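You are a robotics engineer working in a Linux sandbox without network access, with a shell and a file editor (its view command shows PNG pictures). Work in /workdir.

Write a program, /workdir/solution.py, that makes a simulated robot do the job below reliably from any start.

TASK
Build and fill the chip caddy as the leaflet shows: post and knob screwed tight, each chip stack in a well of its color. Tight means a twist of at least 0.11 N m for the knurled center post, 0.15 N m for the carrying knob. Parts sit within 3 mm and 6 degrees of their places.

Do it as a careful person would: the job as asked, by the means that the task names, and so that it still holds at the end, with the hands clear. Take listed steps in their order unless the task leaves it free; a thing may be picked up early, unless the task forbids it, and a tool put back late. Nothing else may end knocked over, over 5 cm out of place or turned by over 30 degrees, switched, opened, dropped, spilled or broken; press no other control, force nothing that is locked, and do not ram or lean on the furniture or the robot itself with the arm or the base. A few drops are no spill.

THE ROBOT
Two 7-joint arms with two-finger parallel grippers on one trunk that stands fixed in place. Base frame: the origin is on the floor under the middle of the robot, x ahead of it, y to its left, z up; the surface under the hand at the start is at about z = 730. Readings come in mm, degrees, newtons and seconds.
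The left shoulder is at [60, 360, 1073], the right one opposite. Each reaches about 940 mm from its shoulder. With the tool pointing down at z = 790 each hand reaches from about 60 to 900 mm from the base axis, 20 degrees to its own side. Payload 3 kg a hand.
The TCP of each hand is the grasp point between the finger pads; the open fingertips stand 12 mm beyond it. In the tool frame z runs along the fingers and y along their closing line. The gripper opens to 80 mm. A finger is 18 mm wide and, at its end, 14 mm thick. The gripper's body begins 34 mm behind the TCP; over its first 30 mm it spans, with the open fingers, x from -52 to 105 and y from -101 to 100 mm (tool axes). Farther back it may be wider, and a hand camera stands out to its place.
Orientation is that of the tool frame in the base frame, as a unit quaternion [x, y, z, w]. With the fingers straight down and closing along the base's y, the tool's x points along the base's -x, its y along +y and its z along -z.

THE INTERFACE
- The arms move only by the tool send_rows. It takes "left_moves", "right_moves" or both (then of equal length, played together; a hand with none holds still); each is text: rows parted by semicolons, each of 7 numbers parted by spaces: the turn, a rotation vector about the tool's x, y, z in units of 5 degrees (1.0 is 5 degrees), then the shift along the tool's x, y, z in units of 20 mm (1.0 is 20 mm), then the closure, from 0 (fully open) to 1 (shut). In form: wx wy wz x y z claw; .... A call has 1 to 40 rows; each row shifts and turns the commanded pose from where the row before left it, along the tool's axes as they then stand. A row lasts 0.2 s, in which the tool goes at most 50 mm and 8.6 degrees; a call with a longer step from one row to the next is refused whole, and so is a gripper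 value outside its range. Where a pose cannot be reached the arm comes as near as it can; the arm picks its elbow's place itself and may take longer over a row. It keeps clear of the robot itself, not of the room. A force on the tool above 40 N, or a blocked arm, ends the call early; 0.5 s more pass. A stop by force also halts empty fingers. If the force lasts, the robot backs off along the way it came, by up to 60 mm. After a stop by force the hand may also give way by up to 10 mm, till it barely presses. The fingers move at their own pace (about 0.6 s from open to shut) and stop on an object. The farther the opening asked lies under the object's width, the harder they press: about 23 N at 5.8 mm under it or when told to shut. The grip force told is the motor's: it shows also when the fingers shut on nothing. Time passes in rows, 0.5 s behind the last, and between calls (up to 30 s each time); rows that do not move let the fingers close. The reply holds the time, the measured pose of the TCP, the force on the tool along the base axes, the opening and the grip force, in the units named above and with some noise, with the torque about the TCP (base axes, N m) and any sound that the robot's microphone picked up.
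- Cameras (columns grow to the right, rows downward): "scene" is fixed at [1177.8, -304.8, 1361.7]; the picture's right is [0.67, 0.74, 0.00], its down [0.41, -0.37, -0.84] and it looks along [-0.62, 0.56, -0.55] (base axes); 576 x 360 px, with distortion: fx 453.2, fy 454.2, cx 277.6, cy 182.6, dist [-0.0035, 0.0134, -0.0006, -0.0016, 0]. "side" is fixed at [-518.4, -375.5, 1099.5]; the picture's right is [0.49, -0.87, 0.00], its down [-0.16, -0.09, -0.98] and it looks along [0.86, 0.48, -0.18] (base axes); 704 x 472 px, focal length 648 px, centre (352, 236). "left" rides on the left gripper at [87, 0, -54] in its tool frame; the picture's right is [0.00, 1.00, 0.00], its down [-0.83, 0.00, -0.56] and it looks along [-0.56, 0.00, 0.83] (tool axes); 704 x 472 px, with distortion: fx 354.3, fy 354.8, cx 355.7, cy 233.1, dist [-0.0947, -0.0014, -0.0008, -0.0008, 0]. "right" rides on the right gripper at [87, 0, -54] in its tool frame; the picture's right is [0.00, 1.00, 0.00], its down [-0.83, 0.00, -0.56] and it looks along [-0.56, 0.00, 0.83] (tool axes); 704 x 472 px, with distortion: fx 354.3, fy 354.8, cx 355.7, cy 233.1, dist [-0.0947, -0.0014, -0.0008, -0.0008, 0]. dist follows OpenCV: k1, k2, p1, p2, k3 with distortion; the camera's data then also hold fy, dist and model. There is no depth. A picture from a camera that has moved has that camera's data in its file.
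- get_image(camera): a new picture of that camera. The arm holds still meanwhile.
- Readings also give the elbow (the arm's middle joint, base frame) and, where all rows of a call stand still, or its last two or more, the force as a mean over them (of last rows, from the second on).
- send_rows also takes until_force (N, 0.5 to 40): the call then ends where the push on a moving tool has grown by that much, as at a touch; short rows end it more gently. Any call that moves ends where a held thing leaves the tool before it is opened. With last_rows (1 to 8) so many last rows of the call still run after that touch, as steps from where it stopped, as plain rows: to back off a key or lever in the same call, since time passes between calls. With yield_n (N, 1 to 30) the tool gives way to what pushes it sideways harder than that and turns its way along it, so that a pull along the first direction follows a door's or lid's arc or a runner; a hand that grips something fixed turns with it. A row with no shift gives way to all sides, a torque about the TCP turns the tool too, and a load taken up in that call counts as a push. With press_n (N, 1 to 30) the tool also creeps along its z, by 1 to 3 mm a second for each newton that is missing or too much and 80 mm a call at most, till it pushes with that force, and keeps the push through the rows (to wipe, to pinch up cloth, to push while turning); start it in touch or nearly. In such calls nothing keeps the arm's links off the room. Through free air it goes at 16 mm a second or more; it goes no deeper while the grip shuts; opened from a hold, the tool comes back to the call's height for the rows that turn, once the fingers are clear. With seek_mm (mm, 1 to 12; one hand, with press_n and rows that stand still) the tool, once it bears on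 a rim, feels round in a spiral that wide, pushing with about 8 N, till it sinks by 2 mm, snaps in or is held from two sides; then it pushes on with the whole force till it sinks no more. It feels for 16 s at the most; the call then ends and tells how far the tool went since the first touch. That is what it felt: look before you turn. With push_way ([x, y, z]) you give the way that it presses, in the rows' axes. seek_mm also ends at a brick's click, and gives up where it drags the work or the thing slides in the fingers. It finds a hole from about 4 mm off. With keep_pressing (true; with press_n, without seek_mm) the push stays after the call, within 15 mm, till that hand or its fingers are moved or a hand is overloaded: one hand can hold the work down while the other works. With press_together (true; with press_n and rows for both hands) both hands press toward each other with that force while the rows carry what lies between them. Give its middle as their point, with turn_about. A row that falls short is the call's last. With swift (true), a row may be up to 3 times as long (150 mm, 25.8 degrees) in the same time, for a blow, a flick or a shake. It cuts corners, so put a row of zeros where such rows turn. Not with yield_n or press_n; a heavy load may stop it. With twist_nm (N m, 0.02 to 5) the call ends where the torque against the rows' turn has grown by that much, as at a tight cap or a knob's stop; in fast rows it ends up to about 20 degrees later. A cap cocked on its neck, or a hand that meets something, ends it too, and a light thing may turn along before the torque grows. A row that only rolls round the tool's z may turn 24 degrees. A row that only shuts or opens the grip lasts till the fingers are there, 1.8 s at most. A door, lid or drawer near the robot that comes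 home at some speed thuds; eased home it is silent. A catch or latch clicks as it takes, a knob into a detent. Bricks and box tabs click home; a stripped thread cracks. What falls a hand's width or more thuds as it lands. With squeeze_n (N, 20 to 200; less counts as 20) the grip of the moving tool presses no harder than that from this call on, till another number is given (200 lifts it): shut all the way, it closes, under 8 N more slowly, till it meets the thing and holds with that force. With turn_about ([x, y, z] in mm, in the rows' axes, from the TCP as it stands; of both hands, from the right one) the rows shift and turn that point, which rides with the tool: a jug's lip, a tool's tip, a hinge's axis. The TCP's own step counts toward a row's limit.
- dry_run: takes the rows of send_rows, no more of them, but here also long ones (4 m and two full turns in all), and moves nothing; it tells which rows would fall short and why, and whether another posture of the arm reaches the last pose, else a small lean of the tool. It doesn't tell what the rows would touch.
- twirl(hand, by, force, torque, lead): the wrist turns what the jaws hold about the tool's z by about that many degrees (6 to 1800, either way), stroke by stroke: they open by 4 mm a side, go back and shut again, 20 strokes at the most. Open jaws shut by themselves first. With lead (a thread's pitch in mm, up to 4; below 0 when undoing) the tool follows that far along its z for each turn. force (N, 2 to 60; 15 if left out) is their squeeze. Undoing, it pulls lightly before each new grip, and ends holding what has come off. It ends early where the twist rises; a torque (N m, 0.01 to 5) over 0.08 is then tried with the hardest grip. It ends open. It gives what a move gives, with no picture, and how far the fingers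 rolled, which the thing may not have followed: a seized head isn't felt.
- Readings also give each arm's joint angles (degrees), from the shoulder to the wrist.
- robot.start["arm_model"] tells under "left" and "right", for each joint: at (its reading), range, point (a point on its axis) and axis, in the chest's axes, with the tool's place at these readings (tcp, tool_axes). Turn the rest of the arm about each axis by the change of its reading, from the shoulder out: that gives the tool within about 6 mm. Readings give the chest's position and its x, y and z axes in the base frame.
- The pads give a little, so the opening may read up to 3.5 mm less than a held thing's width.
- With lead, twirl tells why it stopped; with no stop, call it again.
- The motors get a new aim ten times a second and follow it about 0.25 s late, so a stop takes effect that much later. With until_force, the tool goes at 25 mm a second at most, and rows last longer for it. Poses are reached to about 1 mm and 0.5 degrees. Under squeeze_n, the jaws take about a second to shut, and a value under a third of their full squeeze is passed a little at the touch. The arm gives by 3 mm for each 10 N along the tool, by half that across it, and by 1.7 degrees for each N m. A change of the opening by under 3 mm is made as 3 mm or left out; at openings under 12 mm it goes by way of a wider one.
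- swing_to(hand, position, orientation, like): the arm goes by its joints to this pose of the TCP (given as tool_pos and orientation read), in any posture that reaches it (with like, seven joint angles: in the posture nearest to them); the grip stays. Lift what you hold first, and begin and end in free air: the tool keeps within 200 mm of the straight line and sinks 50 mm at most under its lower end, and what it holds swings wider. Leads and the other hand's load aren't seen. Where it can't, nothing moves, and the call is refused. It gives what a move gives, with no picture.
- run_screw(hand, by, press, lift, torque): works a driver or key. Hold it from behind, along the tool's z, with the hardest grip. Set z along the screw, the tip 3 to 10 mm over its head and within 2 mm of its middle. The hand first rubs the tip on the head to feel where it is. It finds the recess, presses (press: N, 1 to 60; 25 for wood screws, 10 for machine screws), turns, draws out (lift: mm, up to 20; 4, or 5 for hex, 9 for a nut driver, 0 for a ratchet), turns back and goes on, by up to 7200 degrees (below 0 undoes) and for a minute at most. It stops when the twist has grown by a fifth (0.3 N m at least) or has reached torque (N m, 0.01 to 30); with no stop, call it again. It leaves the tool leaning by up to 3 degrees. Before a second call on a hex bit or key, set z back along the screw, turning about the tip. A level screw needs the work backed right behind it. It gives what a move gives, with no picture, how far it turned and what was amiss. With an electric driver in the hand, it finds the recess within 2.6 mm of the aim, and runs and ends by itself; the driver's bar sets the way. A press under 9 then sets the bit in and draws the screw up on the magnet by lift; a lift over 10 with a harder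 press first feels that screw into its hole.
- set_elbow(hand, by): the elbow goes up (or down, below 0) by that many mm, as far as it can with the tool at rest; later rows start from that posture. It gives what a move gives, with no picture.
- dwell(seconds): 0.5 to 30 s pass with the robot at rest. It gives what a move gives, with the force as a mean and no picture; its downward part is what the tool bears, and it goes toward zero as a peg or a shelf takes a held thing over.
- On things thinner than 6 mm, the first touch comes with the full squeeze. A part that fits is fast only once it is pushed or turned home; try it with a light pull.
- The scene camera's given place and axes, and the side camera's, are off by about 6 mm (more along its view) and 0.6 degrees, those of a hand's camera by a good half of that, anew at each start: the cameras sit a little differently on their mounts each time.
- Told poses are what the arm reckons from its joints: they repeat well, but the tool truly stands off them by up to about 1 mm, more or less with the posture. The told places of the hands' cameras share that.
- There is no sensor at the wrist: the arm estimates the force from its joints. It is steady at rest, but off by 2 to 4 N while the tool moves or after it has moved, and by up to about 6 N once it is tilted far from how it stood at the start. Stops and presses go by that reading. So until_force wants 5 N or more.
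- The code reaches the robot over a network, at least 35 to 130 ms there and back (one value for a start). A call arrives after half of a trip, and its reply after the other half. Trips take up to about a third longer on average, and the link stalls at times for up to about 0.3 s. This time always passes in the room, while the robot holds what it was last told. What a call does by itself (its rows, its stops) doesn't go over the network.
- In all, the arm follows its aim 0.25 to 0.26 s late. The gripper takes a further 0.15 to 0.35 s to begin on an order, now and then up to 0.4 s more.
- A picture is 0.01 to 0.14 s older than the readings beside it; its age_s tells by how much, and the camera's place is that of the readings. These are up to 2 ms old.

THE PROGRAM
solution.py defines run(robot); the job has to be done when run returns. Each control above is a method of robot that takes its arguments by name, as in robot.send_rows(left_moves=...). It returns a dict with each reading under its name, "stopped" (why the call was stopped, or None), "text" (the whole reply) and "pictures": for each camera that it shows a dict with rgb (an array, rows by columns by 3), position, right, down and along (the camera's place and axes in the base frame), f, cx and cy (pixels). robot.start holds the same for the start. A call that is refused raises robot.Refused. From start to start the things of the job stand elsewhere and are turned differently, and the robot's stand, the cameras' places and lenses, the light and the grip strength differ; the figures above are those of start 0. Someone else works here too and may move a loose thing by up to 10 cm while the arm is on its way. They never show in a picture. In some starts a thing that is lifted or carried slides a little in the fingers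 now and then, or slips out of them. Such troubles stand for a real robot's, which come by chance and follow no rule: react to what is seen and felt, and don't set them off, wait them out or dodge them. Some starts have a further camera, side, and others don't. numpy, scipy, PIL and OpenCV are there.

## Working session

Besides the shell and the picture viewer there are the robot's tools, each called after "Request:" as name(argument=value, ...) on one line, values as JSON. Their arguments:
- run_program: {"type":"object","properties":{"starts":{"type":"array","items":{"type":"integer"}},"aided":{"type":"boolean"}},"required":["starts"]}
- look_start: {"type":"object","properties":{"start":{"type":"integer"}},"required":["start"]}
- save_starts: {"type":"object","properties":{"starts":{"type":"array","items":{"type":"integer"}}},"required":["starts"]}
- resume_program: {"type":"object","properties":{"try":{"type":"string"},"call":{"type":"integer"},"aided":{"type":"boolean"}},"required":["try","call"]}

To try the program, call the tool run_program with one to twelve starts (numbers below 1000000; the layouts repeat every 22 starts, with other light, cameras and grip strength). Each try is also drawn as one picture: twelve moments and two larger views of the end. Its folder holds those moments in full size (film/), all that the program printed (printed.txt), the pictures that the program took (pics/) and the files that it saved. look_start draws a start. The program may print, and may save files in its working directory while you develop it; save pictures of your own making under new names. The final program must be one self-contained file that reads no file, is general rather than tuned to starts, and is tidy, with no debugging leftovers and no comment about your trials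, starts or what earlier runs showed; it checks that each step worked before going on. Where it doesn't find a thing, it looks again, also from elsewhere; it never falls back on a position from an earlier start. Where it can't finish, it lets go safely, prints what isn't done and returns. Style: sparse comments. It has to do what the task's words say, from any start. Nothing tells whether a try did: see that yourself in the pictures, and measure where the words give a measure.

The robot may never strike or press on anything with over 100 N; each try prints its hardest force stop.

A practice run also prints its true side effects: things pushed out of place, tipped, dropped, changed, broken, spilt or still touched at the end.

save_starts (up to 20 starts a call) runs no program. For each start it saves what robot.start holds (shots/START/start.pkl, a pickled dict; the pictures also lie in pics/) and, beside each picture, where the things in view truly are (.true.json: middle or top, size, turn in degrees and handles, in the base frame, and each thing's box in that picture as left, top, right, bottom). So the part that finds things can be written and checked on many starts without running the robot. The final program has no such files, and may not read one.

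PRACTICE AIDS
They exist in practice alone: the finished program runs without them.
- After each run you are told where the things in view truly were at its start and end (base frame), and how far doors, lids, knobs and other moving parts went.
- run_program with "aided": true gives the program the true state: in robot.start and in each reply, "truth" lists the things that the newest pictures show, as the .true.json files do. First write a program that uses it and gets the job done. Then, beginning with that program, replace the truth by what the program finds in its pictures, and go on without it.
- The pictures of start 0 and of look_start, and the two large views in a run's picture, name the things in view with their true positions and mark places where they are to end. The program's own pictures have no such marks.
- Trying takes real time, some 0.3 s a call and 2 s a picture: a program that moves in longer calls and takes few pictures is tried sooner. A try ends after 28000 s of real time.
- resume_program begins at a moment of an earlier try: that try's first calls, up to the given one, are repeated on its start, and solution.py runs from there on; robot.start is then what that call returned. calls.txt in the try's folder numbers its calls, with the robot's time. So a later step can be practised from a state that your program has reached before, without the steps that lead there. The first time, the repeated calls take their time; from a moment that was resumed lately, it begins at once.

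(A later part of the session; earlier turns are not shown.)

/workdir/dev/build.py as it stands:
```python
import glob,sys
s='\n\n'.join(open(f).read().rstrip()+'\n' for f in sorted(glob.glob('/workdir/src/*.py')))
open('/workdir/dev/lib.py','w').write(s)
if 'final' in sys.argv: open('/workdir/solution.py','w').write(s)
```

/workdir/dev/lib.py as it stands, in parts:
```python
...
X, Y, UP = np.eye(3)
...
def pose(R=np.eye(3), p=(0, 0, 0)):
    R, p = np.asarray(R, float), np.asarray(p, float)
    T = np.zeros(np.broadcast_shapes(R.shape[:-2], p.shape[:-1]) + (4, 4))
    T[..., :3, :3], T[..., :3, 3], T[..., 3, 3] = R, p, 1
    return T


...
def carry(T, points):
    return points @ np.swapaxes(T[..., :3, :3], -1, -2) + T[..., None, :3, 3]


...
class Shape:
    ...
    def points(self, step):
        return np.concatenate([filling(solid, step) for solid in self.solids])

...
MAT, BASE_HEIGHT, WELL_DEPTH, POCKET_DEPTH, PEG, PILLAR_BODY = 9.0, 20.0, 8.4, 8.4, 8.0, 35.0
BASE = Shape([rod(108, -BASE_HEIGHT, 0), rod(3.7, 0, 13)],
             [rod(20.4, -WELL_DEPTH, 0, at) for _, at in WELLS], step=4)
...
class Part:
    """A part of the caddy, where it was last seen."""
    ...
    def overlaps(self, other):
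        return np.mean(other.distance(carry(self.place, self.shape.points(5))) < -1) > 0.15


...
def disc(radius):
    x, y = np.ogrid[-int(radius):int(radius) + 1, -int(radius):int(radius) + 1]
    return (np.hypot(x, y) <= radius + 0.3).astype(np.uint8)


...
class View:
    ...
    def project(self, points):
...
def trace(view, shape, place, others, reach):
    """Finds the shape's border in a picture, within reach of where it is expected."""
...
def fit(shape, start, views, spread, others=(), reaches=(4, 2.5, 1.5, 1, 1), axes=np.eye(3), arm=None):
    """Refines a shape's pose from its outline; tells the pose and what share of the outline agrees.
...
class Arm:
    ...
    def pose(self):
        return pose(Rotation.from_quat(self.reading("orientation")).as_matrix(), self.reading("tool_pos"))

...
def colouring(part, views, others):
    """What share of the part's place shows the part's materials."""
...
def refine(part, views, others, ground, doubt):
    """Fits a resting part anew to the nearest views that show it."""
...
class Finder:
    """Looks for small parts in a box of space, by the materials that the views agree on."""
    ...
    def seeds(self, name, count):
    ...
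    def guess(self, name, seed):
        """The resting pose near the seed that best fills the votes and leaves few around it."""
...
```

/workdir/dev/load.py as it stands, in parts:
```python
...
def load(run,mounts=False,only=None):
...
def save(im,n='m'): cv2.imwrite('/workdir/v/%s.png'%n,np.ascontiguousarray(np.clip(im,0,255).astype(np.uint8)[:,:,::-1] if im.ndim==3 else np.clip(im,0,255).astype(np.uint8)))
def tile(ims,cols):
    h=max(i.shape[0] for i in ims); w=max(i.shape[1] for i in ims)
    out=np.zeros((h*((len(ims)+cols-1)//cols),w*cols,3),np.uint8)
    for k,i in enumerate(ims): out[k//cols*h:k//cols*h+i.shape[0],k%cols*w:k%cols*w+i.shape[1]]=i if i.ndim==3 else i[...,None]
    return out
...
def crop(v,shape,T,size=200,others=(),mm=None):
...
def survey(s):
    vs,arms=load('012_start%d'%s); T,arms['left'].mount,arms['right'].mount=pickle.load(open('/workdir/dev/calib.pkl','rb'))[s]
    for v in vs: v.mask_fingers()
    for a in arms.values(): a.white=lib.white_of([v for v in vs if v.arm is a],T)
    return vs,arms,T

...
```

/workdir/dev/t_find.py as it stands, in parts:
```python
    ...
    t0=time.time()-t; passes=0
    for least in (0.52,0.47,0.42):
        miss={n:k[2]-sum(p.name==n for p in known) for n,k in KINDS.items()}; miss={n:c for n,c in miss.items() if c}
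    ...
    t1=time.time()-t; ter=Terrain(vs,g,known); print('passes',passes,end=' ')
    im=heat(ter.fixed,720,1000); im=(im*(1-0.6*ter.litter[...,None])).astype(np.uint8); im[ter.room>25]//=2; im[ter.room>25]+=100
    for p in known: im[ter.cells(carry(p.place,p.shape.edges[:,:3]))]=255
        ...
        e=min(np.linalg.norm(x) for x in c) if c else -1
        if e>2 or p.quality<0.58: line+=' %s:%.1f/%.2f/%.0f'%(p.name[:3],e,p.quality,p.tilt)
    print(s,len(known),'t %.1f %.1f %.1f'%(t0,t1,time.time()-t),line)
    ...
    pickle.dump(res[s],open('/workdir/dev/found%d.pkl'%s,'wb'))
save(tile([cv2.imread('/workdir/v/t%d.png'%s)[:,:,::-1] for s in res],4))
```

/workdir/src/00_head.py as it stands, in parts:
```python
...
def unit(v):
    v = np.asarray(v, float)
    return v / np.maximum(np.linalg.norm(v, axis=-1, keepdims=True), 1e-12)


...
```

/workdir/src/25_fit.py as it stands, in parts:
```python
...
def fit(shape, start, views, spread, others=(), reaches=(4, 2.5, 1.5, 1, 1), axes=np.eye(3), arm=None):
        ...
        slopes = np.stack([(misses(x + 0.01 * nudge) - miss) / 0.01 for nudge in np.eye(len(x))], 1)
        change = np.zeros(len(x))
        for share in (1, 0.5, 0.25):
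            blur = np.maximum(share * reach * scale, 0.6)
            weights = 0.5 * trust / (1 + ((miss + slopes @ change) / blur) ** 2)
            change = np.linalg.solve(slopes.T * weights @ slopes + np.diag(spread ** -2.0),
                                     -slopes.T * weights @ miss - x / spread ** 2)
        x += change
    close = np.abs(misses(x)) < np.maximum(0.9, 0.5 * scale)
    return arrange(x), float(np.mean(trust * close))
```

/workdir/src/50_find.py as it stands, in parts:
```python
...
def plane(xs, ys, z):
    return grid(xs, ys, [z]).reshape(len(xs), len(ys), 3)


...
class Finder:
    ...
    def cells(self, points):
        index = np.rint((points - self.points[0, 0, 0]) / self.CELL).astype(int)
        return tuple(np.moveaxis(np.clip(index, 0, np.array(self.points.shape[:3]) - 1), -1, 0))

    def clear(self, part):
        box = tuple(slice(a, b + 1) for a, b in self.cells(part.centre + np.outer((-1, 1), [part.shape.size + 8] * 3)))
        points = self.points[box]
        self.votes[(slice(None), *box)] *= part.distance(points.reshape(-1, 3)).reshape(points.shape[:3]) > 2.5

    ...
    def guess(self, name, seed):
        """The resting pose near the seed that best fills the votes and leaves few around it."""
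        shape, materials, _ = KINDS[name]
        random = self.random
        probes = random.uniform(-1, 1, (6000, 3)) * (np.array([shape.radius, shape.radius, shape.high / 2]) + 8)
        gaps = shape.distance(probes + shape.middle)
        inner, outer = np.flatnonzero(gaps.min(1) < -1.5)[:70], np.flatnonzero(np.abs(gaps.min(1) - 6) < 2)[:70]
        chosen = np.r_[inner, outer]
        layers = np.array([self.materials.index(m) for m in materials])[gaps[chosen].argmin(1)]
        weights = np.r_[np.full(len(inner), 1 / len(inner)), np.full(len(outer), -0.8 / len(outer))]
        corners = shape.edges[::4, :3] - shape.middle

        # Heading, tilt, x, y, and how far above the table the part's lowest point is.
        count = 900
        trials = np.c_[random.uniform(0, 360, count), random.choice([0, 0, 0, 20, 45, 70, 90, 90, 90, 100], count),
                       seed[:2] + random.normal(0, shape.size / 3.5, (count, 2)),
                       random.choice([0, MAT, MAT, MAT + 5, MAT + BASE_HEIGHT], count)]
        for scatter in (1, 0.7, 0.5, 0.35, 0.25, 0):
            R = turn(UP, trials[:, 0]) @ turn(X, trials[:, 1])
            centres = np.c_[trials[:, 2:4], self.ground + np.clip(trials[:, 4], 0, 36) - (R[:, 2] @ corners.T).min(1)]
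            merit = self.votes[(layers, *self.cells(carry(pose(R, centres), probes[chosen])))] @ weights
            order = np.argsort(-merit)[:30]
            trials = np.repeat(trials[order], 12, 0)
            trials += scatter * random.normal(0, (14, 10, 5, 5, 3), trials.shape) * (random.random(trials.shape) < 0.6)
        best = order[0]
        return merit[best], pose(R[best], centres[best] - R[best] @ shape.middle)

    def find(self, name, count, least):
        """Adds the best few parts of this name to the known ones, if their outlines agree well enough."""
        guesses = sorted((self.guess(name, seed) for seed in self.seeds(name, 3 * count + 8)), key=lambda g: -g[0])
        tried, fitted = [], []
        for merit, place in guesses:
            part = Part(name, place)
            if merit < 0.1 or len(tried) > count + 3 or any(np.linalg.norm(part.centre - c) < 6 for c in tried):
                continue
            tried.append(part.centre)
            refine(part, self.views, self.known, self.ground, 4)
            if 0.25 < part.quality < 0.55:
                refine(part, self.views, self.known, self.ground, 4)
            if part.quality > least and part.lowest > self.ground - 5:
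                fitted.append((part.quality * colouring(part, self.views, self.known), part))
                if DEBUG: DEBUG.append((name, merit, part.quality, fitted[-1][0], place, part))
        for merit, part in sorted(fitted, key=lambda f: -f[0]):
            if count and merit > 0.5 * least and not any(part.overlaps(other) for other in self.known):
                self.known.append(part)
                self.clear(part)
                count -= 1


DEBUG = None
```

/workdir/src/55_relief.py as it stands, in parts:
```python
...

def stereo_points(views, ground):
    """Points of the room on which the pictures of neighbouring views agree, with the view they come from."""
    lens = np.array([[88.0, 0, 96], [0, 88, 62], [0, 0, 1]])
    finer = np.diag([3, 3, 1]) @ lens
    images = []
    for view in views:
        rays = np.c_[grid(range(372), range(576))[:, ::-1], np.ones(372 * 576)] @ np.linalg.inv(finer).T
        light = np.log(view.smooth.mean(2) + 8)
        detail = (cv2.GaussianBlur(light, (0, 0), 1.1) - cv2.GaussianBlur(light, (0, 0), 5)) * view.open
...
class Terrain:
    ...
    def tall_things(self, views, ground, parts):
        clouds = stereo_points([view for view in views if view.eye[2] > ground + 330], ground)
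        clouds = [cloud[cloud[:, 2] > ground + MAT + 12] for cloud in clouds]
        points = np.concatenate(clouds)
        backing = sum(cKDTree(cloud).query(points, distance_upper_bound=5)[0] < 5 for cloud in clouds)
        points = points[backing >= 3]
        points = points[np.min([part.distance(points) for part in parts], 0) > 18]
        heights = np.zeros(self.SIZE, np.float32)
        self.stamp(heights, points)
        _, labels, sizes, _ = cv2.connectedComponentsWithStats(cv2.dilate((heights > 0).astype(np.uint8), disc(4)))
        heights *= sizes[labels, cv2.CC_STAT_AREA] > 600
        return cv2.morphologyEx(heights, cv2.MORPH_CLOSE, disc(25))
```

View /workdir/v/m.png

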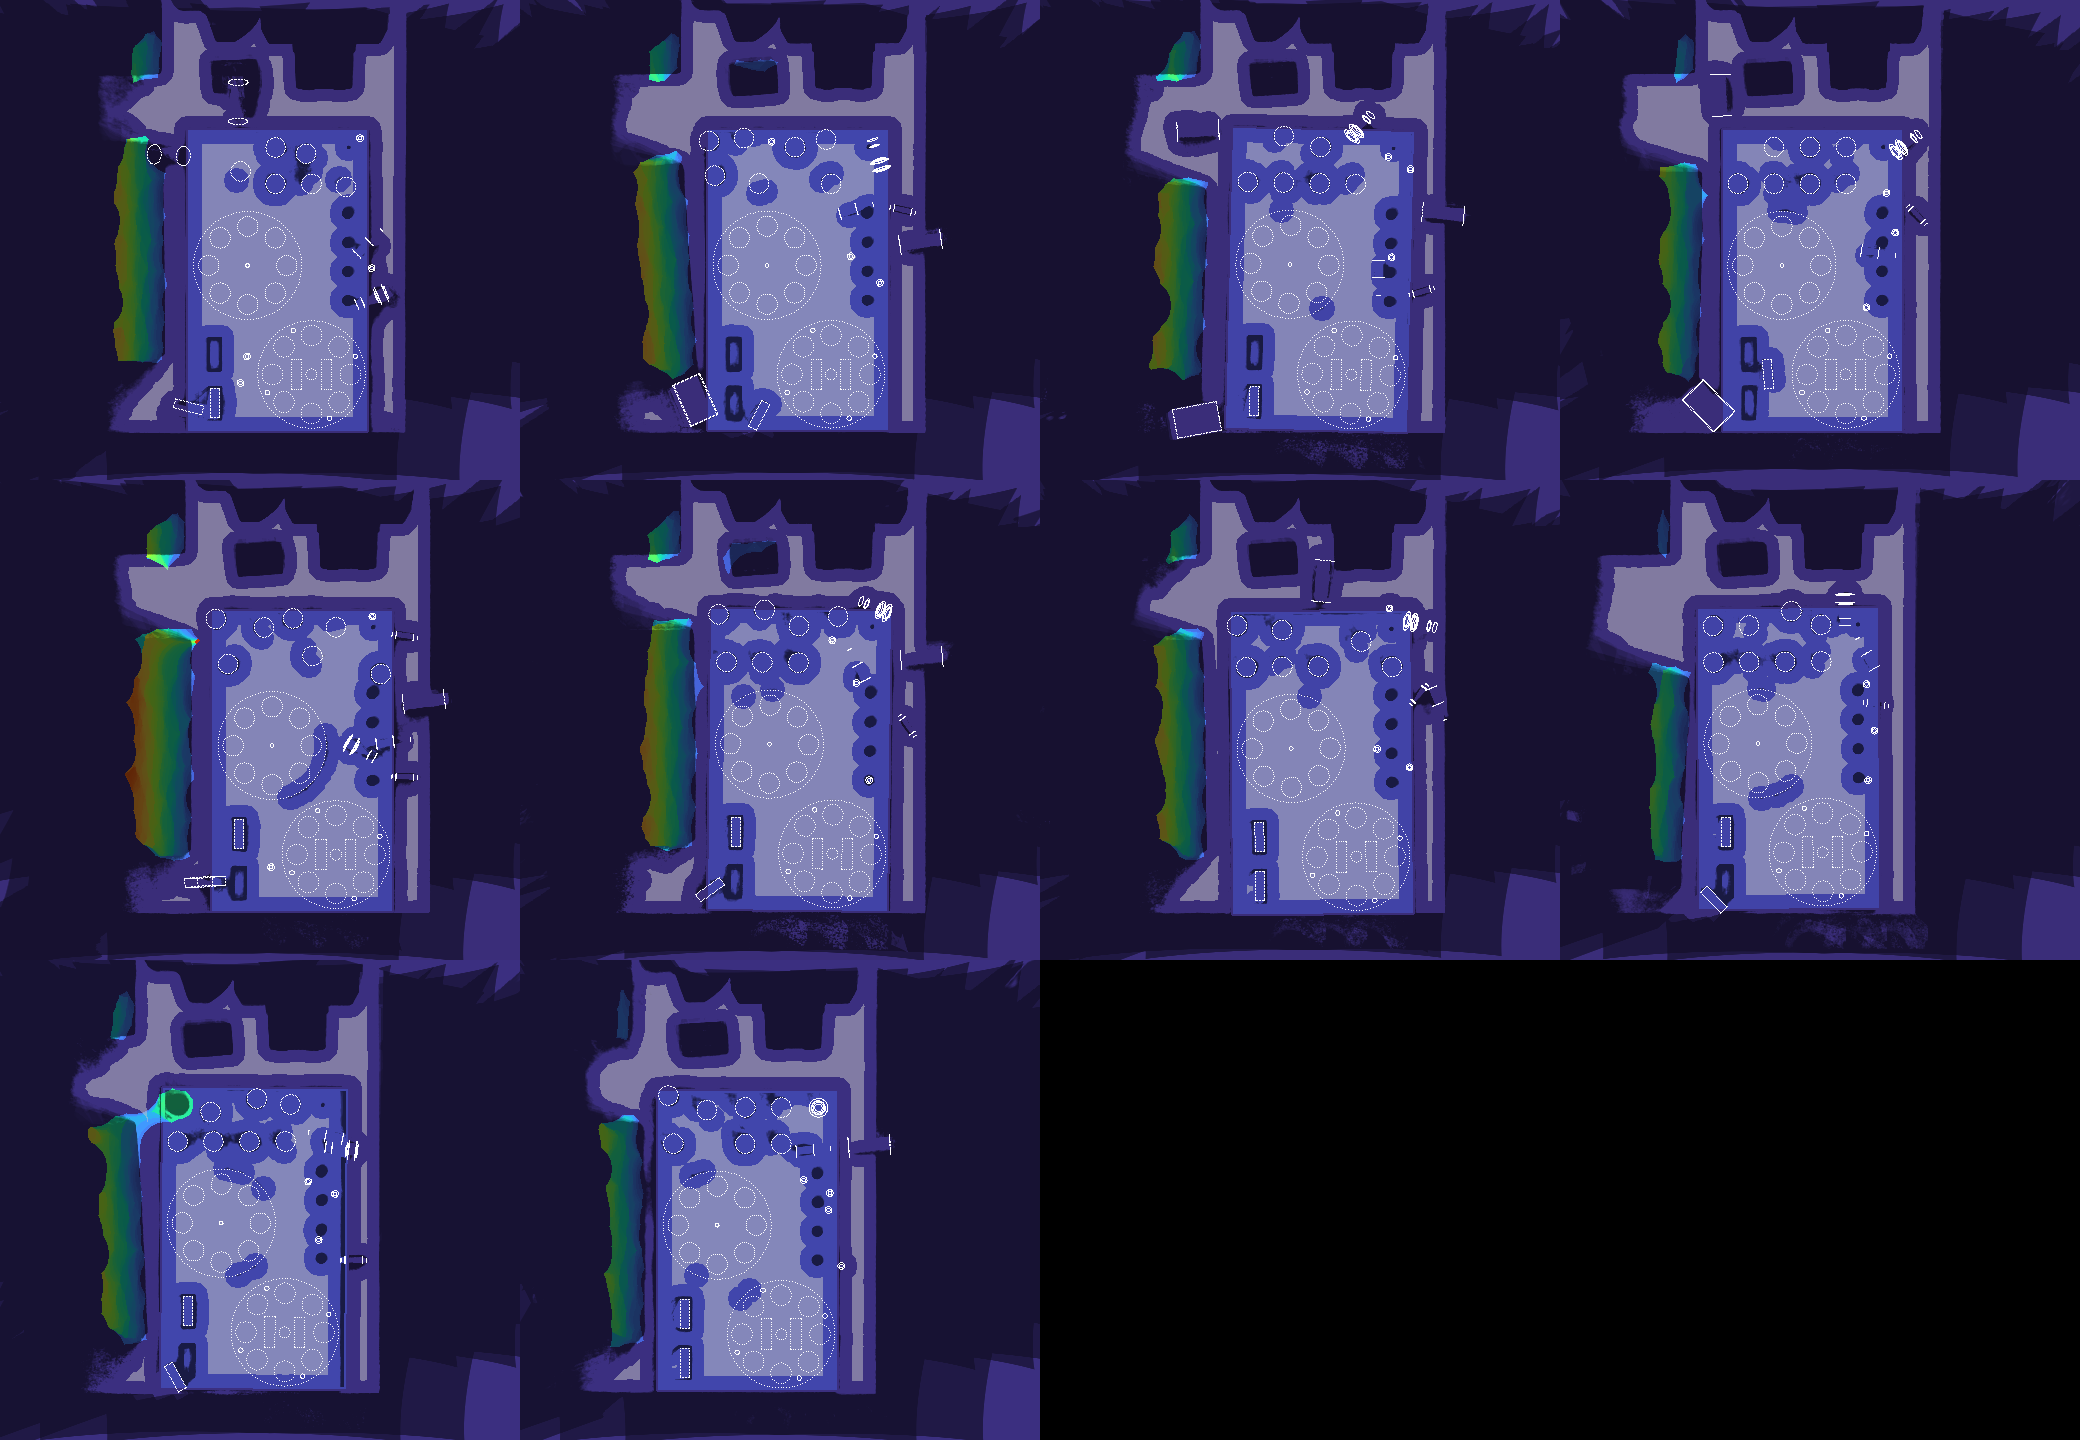

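```bash
cd /workdir; cat > dev/t_dbg.py <<'E'
from load import *
from lib import *
vs,arms,T=survey(30); parts=[Part(*p) for p in pickle.load(open('/workdir/dev/found30.pkl','rb'))]
g=T[2,3]-29
p=Part('blue stack',pose(p=(831,342,740))); refine(p,vs,parts,g,4); print(p.centre,p.tilt,p.quality,colouring(p,vs,parts))
ims=[]
for v in vs:
    t=trace(v,p.shape,p.place,parts,1)
    if t:
        m=np.sum((v.project(carry(p.place,t[1]))-t[2])*t[3],1); print(v.n,v.arm.side,len(m),'trust %.2f'%t[4].mean(),'miss %.2f %.2f'%(m.mean(),np.abs(m).mean()),'scale %.2f'%t[5]); ims.append(crop(v,p.shape,p.place,200))
save(tile(ims,8))
F=Finder(vs,np.array([[700,250],[950,450]]),g,parts,['blue stack'])
for s in F.seeds('blue stack',6):
    m,T=F.guess('blue stack',s); q=Part('blue stack',T); c=q.centre; tl=q.tilt; refine(q,vs,parts,g,4); print(s,m,c,tl,q.centre,q.tilt,q.quality)
for v in vs:
    T2,q=fit(BASE,parts[0].place,[v],[2,2,.01,.01,.01,.5],parts[1:],(3,1.5,1))
    if q: print(v.n,v.arm.side[0],(T2-parts[0].place)[:2,3],'%.2f'%q,end='; ')
E
python3 dev/t_dbg.py
```

```text
[828.9  343.92 781.78] 0.0002941147979772561 0.5832143906777849 0.58086085
9 left 69 trust 0.81 miss 0.42 0.62 scale 0.77
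13 left 89 trust 0.81 miss 0.57 0.80 scale 0.79
15 left 72 trust 0.73 miss 0.37 0.68 scale 0.80
17 left 120 trust 0.75 miss 0.17 0.57 scale 0.90
19 left 115 trust 0.76 miss 0.20 0.76 scale 0.88
21 left 102 trust 0.80 miss 0.30 0.71 scale 0.89
23 left 116 trust 0.77 miss -0.02 0.52 scale 0.99
25 left 124 trust 0.86 miss -0.11 0.53 scale 1.01
27 left 124 trust 0.93 miss -0.08 0.60 scale 1.02
29 left 75 trust 0.64 miss 0.13 0.72 scale 1.30
33 left 55 trust 0.79 miss 0.09 0.81 scale 0.90
38 right 86 trust 0.79 miss -0.27 0.79 scale 0.88
42 right 54 trust 0.84 miss 0.30 0.99 scale 0.72
44 right 83 trust 0.80 miss 0.70 1.13 scale 0.79
46 right 33 trust 0.71 miss -0.57 0.91 scale 0.81
48 right 91 trust 0.77 miss 0.08 0.85 scale 0.96
[948.5  302.5  727.28] 0.48930913931676245 [935.89 285.51 750.14] 90.43110985605982 [946.53 282.15 741.76] 89.90809249245584 0.35211202950005915
[948.5  250.   727.28] 0.4356901119637093 [936.72 255.38 751.41] 92.06645601422804 [943.57 260.84 746.4 ] 86.9963428472388 0.22608180777078213
[934.5  278.   727.28] 0.4455604524102247 [941.48 280.88 750.17] 89.95270364501872 [947.77 280.06 741.74] 89.52752133775492 0.3111992693035528
[833.   341.   727.28] 0.45194829637750183 [834.4  342.86 800.41] 7.0759409907902056 [828.89 343.92 781.78] 0.00023237077511153908 0.578875972387303
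[920.5  253.5  727.28] 0.4189608085919254 [940.51 231.18 749.83] 89.99999999999999 [950.   231.56 742.39] 87.85515075758374 0.15462439147839893
[934.5  327.   727.28] 0.47760472900163475 [958.93 307.15 750.08] 89.65335330050704 [968.48 309.32 737.4 ] 89.09155538071767 0.26129527881733305
3 l [-0.38  0.24] 0.82; 5 l [-0.45 -0.46] 0.83; 7 l [0.38 0.26] 0.73; 9 l [0.56 0.56] 0.64; 11 l [0.09 0.6 ] 0.72; 13 l [-0.2   0.29] 0.77; 15 l [ 0.07 -0.5 ] 0.77; 17 l [ 0.07 -0.3 ] 0.77; 19 l [ 0.08 -0.12] 0.70; 21 l [-0.33  0.23] 0.67; 23 l [-1.28  0.36] 0.78; 25 l [-0.87 -0.06] 0.83; 27 l [-0.67  0.17] 0.84; 29 l [0.78 0.38] 0.76; 31 l [-0.01 -0.01] 0.71; 33 l [-0.18 -0.67] 0.68; 35 l [0.22 0.23] 0.66; 38 r [ 1.42 -0.9 ] 0.76; 40 r [ 1.08 -0.88] 0.68; 42 r [ 1.13 -0.24] 0.80; 44 r [ 1.11 -0.52] 0.77; 46 r [ 1.16 -0.29] 0.74; 48 r [ 0.79 -0.42] 0.81; 
```

View /workdir/v/m.png

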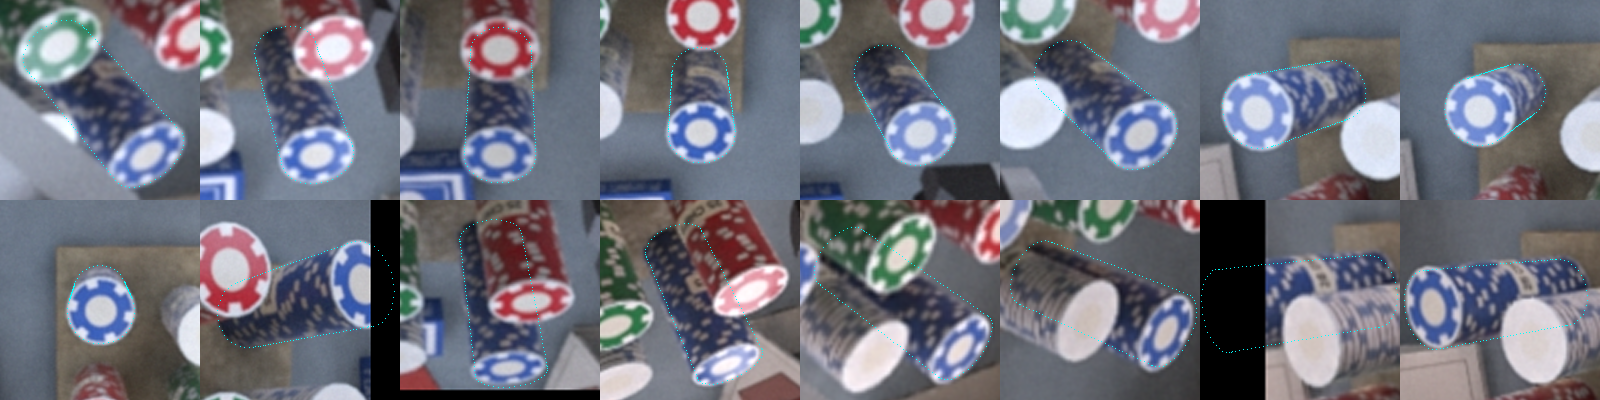

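```bash
cd /workdir; python3 - <<'E'
p='/workdir/src/50_find.py'; s=open(p).read()
a=s.index("        tried, fitted = [], []"); b=s.index("DEBUG = None")
s=s[:a]+'''        tried, fitted = [], []
        for merit, place in guesses:
            part = Part(name, place)
            if merit < 0.08 or len(fitted) >= count and len(tried) >= count + 2:
                break
            if any(np.linalg.norm(part.centre - c) < 6 for c in tried) or any(part.overlaps(f[1]) for f in fitted):
                continue
            tried.append(part.centre)
            refine(part, self.views, self.known, self.ground, 4)
            if 0.3 < part.quality < 0.6:
                refine(part, self.views, self.known, self.ground, 4)
            merit = part.quality * colouring(part, self.views, self.known)
            if DEBUG: DEBUG.append((name, merit, part.quality, merit, place, part))
            if part.quality > least and merit > 0.5 * least and part.lowest > self.ground - 5:
                fitted.append((merit, part))
        for _, part in sorted(fitted, key=lambda f: -f[0]):
            if count and not any(part.overlaps(other) for other in self.known):
                self.known.append(part)
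                self.clear(part)
                count -= 1


'''+s[b:]
s=s.replace("@ weights\n","@ weights\n            merit -= 0.004 * np.maximum(trials[:, 4] - MAT, 0)\n")
open(p,'w').write(s)
p='/workdir/src/25_fit.py'; s=open(p).read()
s=s.replace("np.maximum(0.9, 0.5 * scale)","np.maximum(1.2, 0.6 * scale)")
open(p,'w').write(s)
p='/workdir/src/55_relief.py'; s=open(p).read()
a=s.index("        heights *= sizes")
s=s[:a]+'''        heights *= sizes[labels, cv2.CC_STAT_AREA] > 600

        # A sloping sheet, such as the leaflet, goes on down to the table and up beyond what was seen.
        floor = plane(self.xs, self.ys, 1)
        for label in np.flatnonzero(sizes[1:, cv2.CC_STAT_AREA] > 600) + 1:
            own = points[labels[self.cells(points)] == label]
            terms, near = np.c_[own[:, :2], np.ones(len(own))], np.ones(len(own), bool)
            for limit in (40, 20, 12, 8, 6):
                slope = np.linalg.lstsq(terms[near], own[near, 2], rcond=None)[0]
                near = np.abs(terms @ slope - own[:, 2]) < limit
            if near.mean() > 0.5 and 0.7 < np.hypot(*slope[:2]) < 4:
                across = unit(np.cross(UP, slope))
                low, high = np.percentile(own[near] @ across, (0.2, 99.8))
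                sheet = np.minimum(floor @ slope + 2, ground + SHEET_HEIGHT)
                heights = np.maximum(heights, sheet * (np.abs(floor @ across - (low + high) / 2) < (high - low) / 2 + 12))
        return cv2.morphologyEx(heights.astype(np.float32), cv2.MORPH_CLOSE, disc(8))
'''
s=s.replace("def stereo_points","SHEET_HEIGHT = 275\n\n\ndef stereo_points")
open(p,'w').write(s)
p='/workdir/dev/t_find.py'; s=open(p).read()
s=s.replace("(0.52,0.47,0.42)","(0.56,0.5,0.45)").replace("save(tile([cv2.imread('/workdir/v/t%d.png'%s)[:,:,::-1] for s in res],4))","save(tile([cv2.imread('/workdir/v/t%d.png'%s)[::2,::2,::-1] for s in res],5))").replace("if e>2 or p.quality<0.58","if e>3 or p.quality<0.6").replace("im=(im*(1-0.6*ter.litter[...,None]))","im=(im*(1-0.6*(ter.litter*(ter.fixed<745))[...,None]))")
open(p,'w').write(s)
E
python3 dev/build.py; python3 dev/t_find.py | sed 's/array//g'
```

```text
passes 1 36 18 t 3.1 18.1 23.4 
   min accepted [('blue stack', 0.44, 0.75, 0.44), ('red stack', 0.45, 0.65, 0.45)] max rejected [('blue stack', 0.16, 0.32, 0.16, ([980., 202., 740.])), ('post', 0.14, 0.29, 0.14, ([355., 223., 781.]))]
passes 1 41 18 t 3.1 19.5 24.5 
   min accepted [('blue stack', 0.42, 0.69, 0.42), ('green stack', 0.51, 0.73, 0.51)] max rejected [('blue stack', 0.42, 0.51, 0.42, ([956., 228., 743.])), ('red stack', 0.26, 0.39, 0.26, ([1042.,  400.,  771.]))]
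passes 1 37 18 t 2.7 17.2 22.1 
   min accepted [('knob', 0.43, 0.69, 0.43), ('blue stack', 0.51, 0.78, 0.51)] max rejected [('deck', 0.25, 0.28, 0.25, ([264., 364., 762.])), ('deck', 0.19, 0.24, 0.19, ([265., 356., 780.]))]
passes 1 39 18 t 2.6 17.2 21.9 
   min accepted [('red stack', 0.49, 0.69, 0.49), ('green stack', 0.52, 0.74, 0.52)] max rejected [('blue stack', 0.16, 0.23, 0.16, ([950., 250., 741.])), ('blue stack', 0.15, 0.2, 0.15, ([952., 253., 759.]))]
passes 1 40 18 t 2.6 18.4 23.4  pos:-1.0/0.57/89
   min accepted [('post', 0.45, 0.57, 0.45), ('blue stack', 0.46, 0.64, 0.46)] max rejected [('red stack', 0.28, 0.39, 0.28, ([1041.,  348.,  773.])), ('post', 0.17, 0.35, 0.17, ([851., -47., 774.]))]
passes 1 25 18 t 2.7 18.6 23.7 
   min accepted [('blue stack', 0.44, 0.66, 0.44), ('blue stack', 0.46, 0.72, 0.46)] max rejected [('red stack', 0.25, 0.34, 0.25, ([1037.,  -18.,  774.])), ('red stack', 0.24, 0.28, 0.24, ([1030.,  398.,  786.]))]
passes 1 26 18 t 2.6 17.3 22.4 
   min accepted [('blue stack', 0.48, 0.67, 0.48), ('green stack', 0.5, 0.66, 0.5)] max rejected [('blue stack', 0.37, 0.44, 0.37, ([956., 231., 737.])), ('post', 0.16, 0.3, 0.16, ([582.,  19., 777.]))]
passes 1 27 18 t 2.8 18.1 23.1 
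   min accepted [('knob', 0.39, 0.67, 0.39), ('blue stack', 0.44, 0.68, 0.44)] max rejected [('blue stack', 0.17, 0.25, 0.17, ([971., 307., 751.])), ('post', 0.1, 0.19, 0.1, ([662.,  52., 742.]))]
passes 1 30 18 t 2.8 19.1 24.3  blu:3.3/0.68/0
   min accepted [('blue stack', 0.33, 0.62, 0.33), ('green stack', 0.38, 0.61, 0.38)] max rejected [('blue stack', 0.45, 0.55, 0.45, ([962., 279., 738.])), ('blue stack', 0.34, 0.41, 0.34, ([953., 282., 732.]))]
passes 1 42 18 t 2.8 19.7 25.3 
   min accepted [('green stack', 0.37, 0.6, 0.37), ('red stack', 0.37, 0.61, 0.37)] max rejected [('blue stack', 0.21, 0.3, 0.21, ([946., 302., 740.])), ('white stack', 0.15, 0.29, 0.15, ([981., 515., 784.]))]
```

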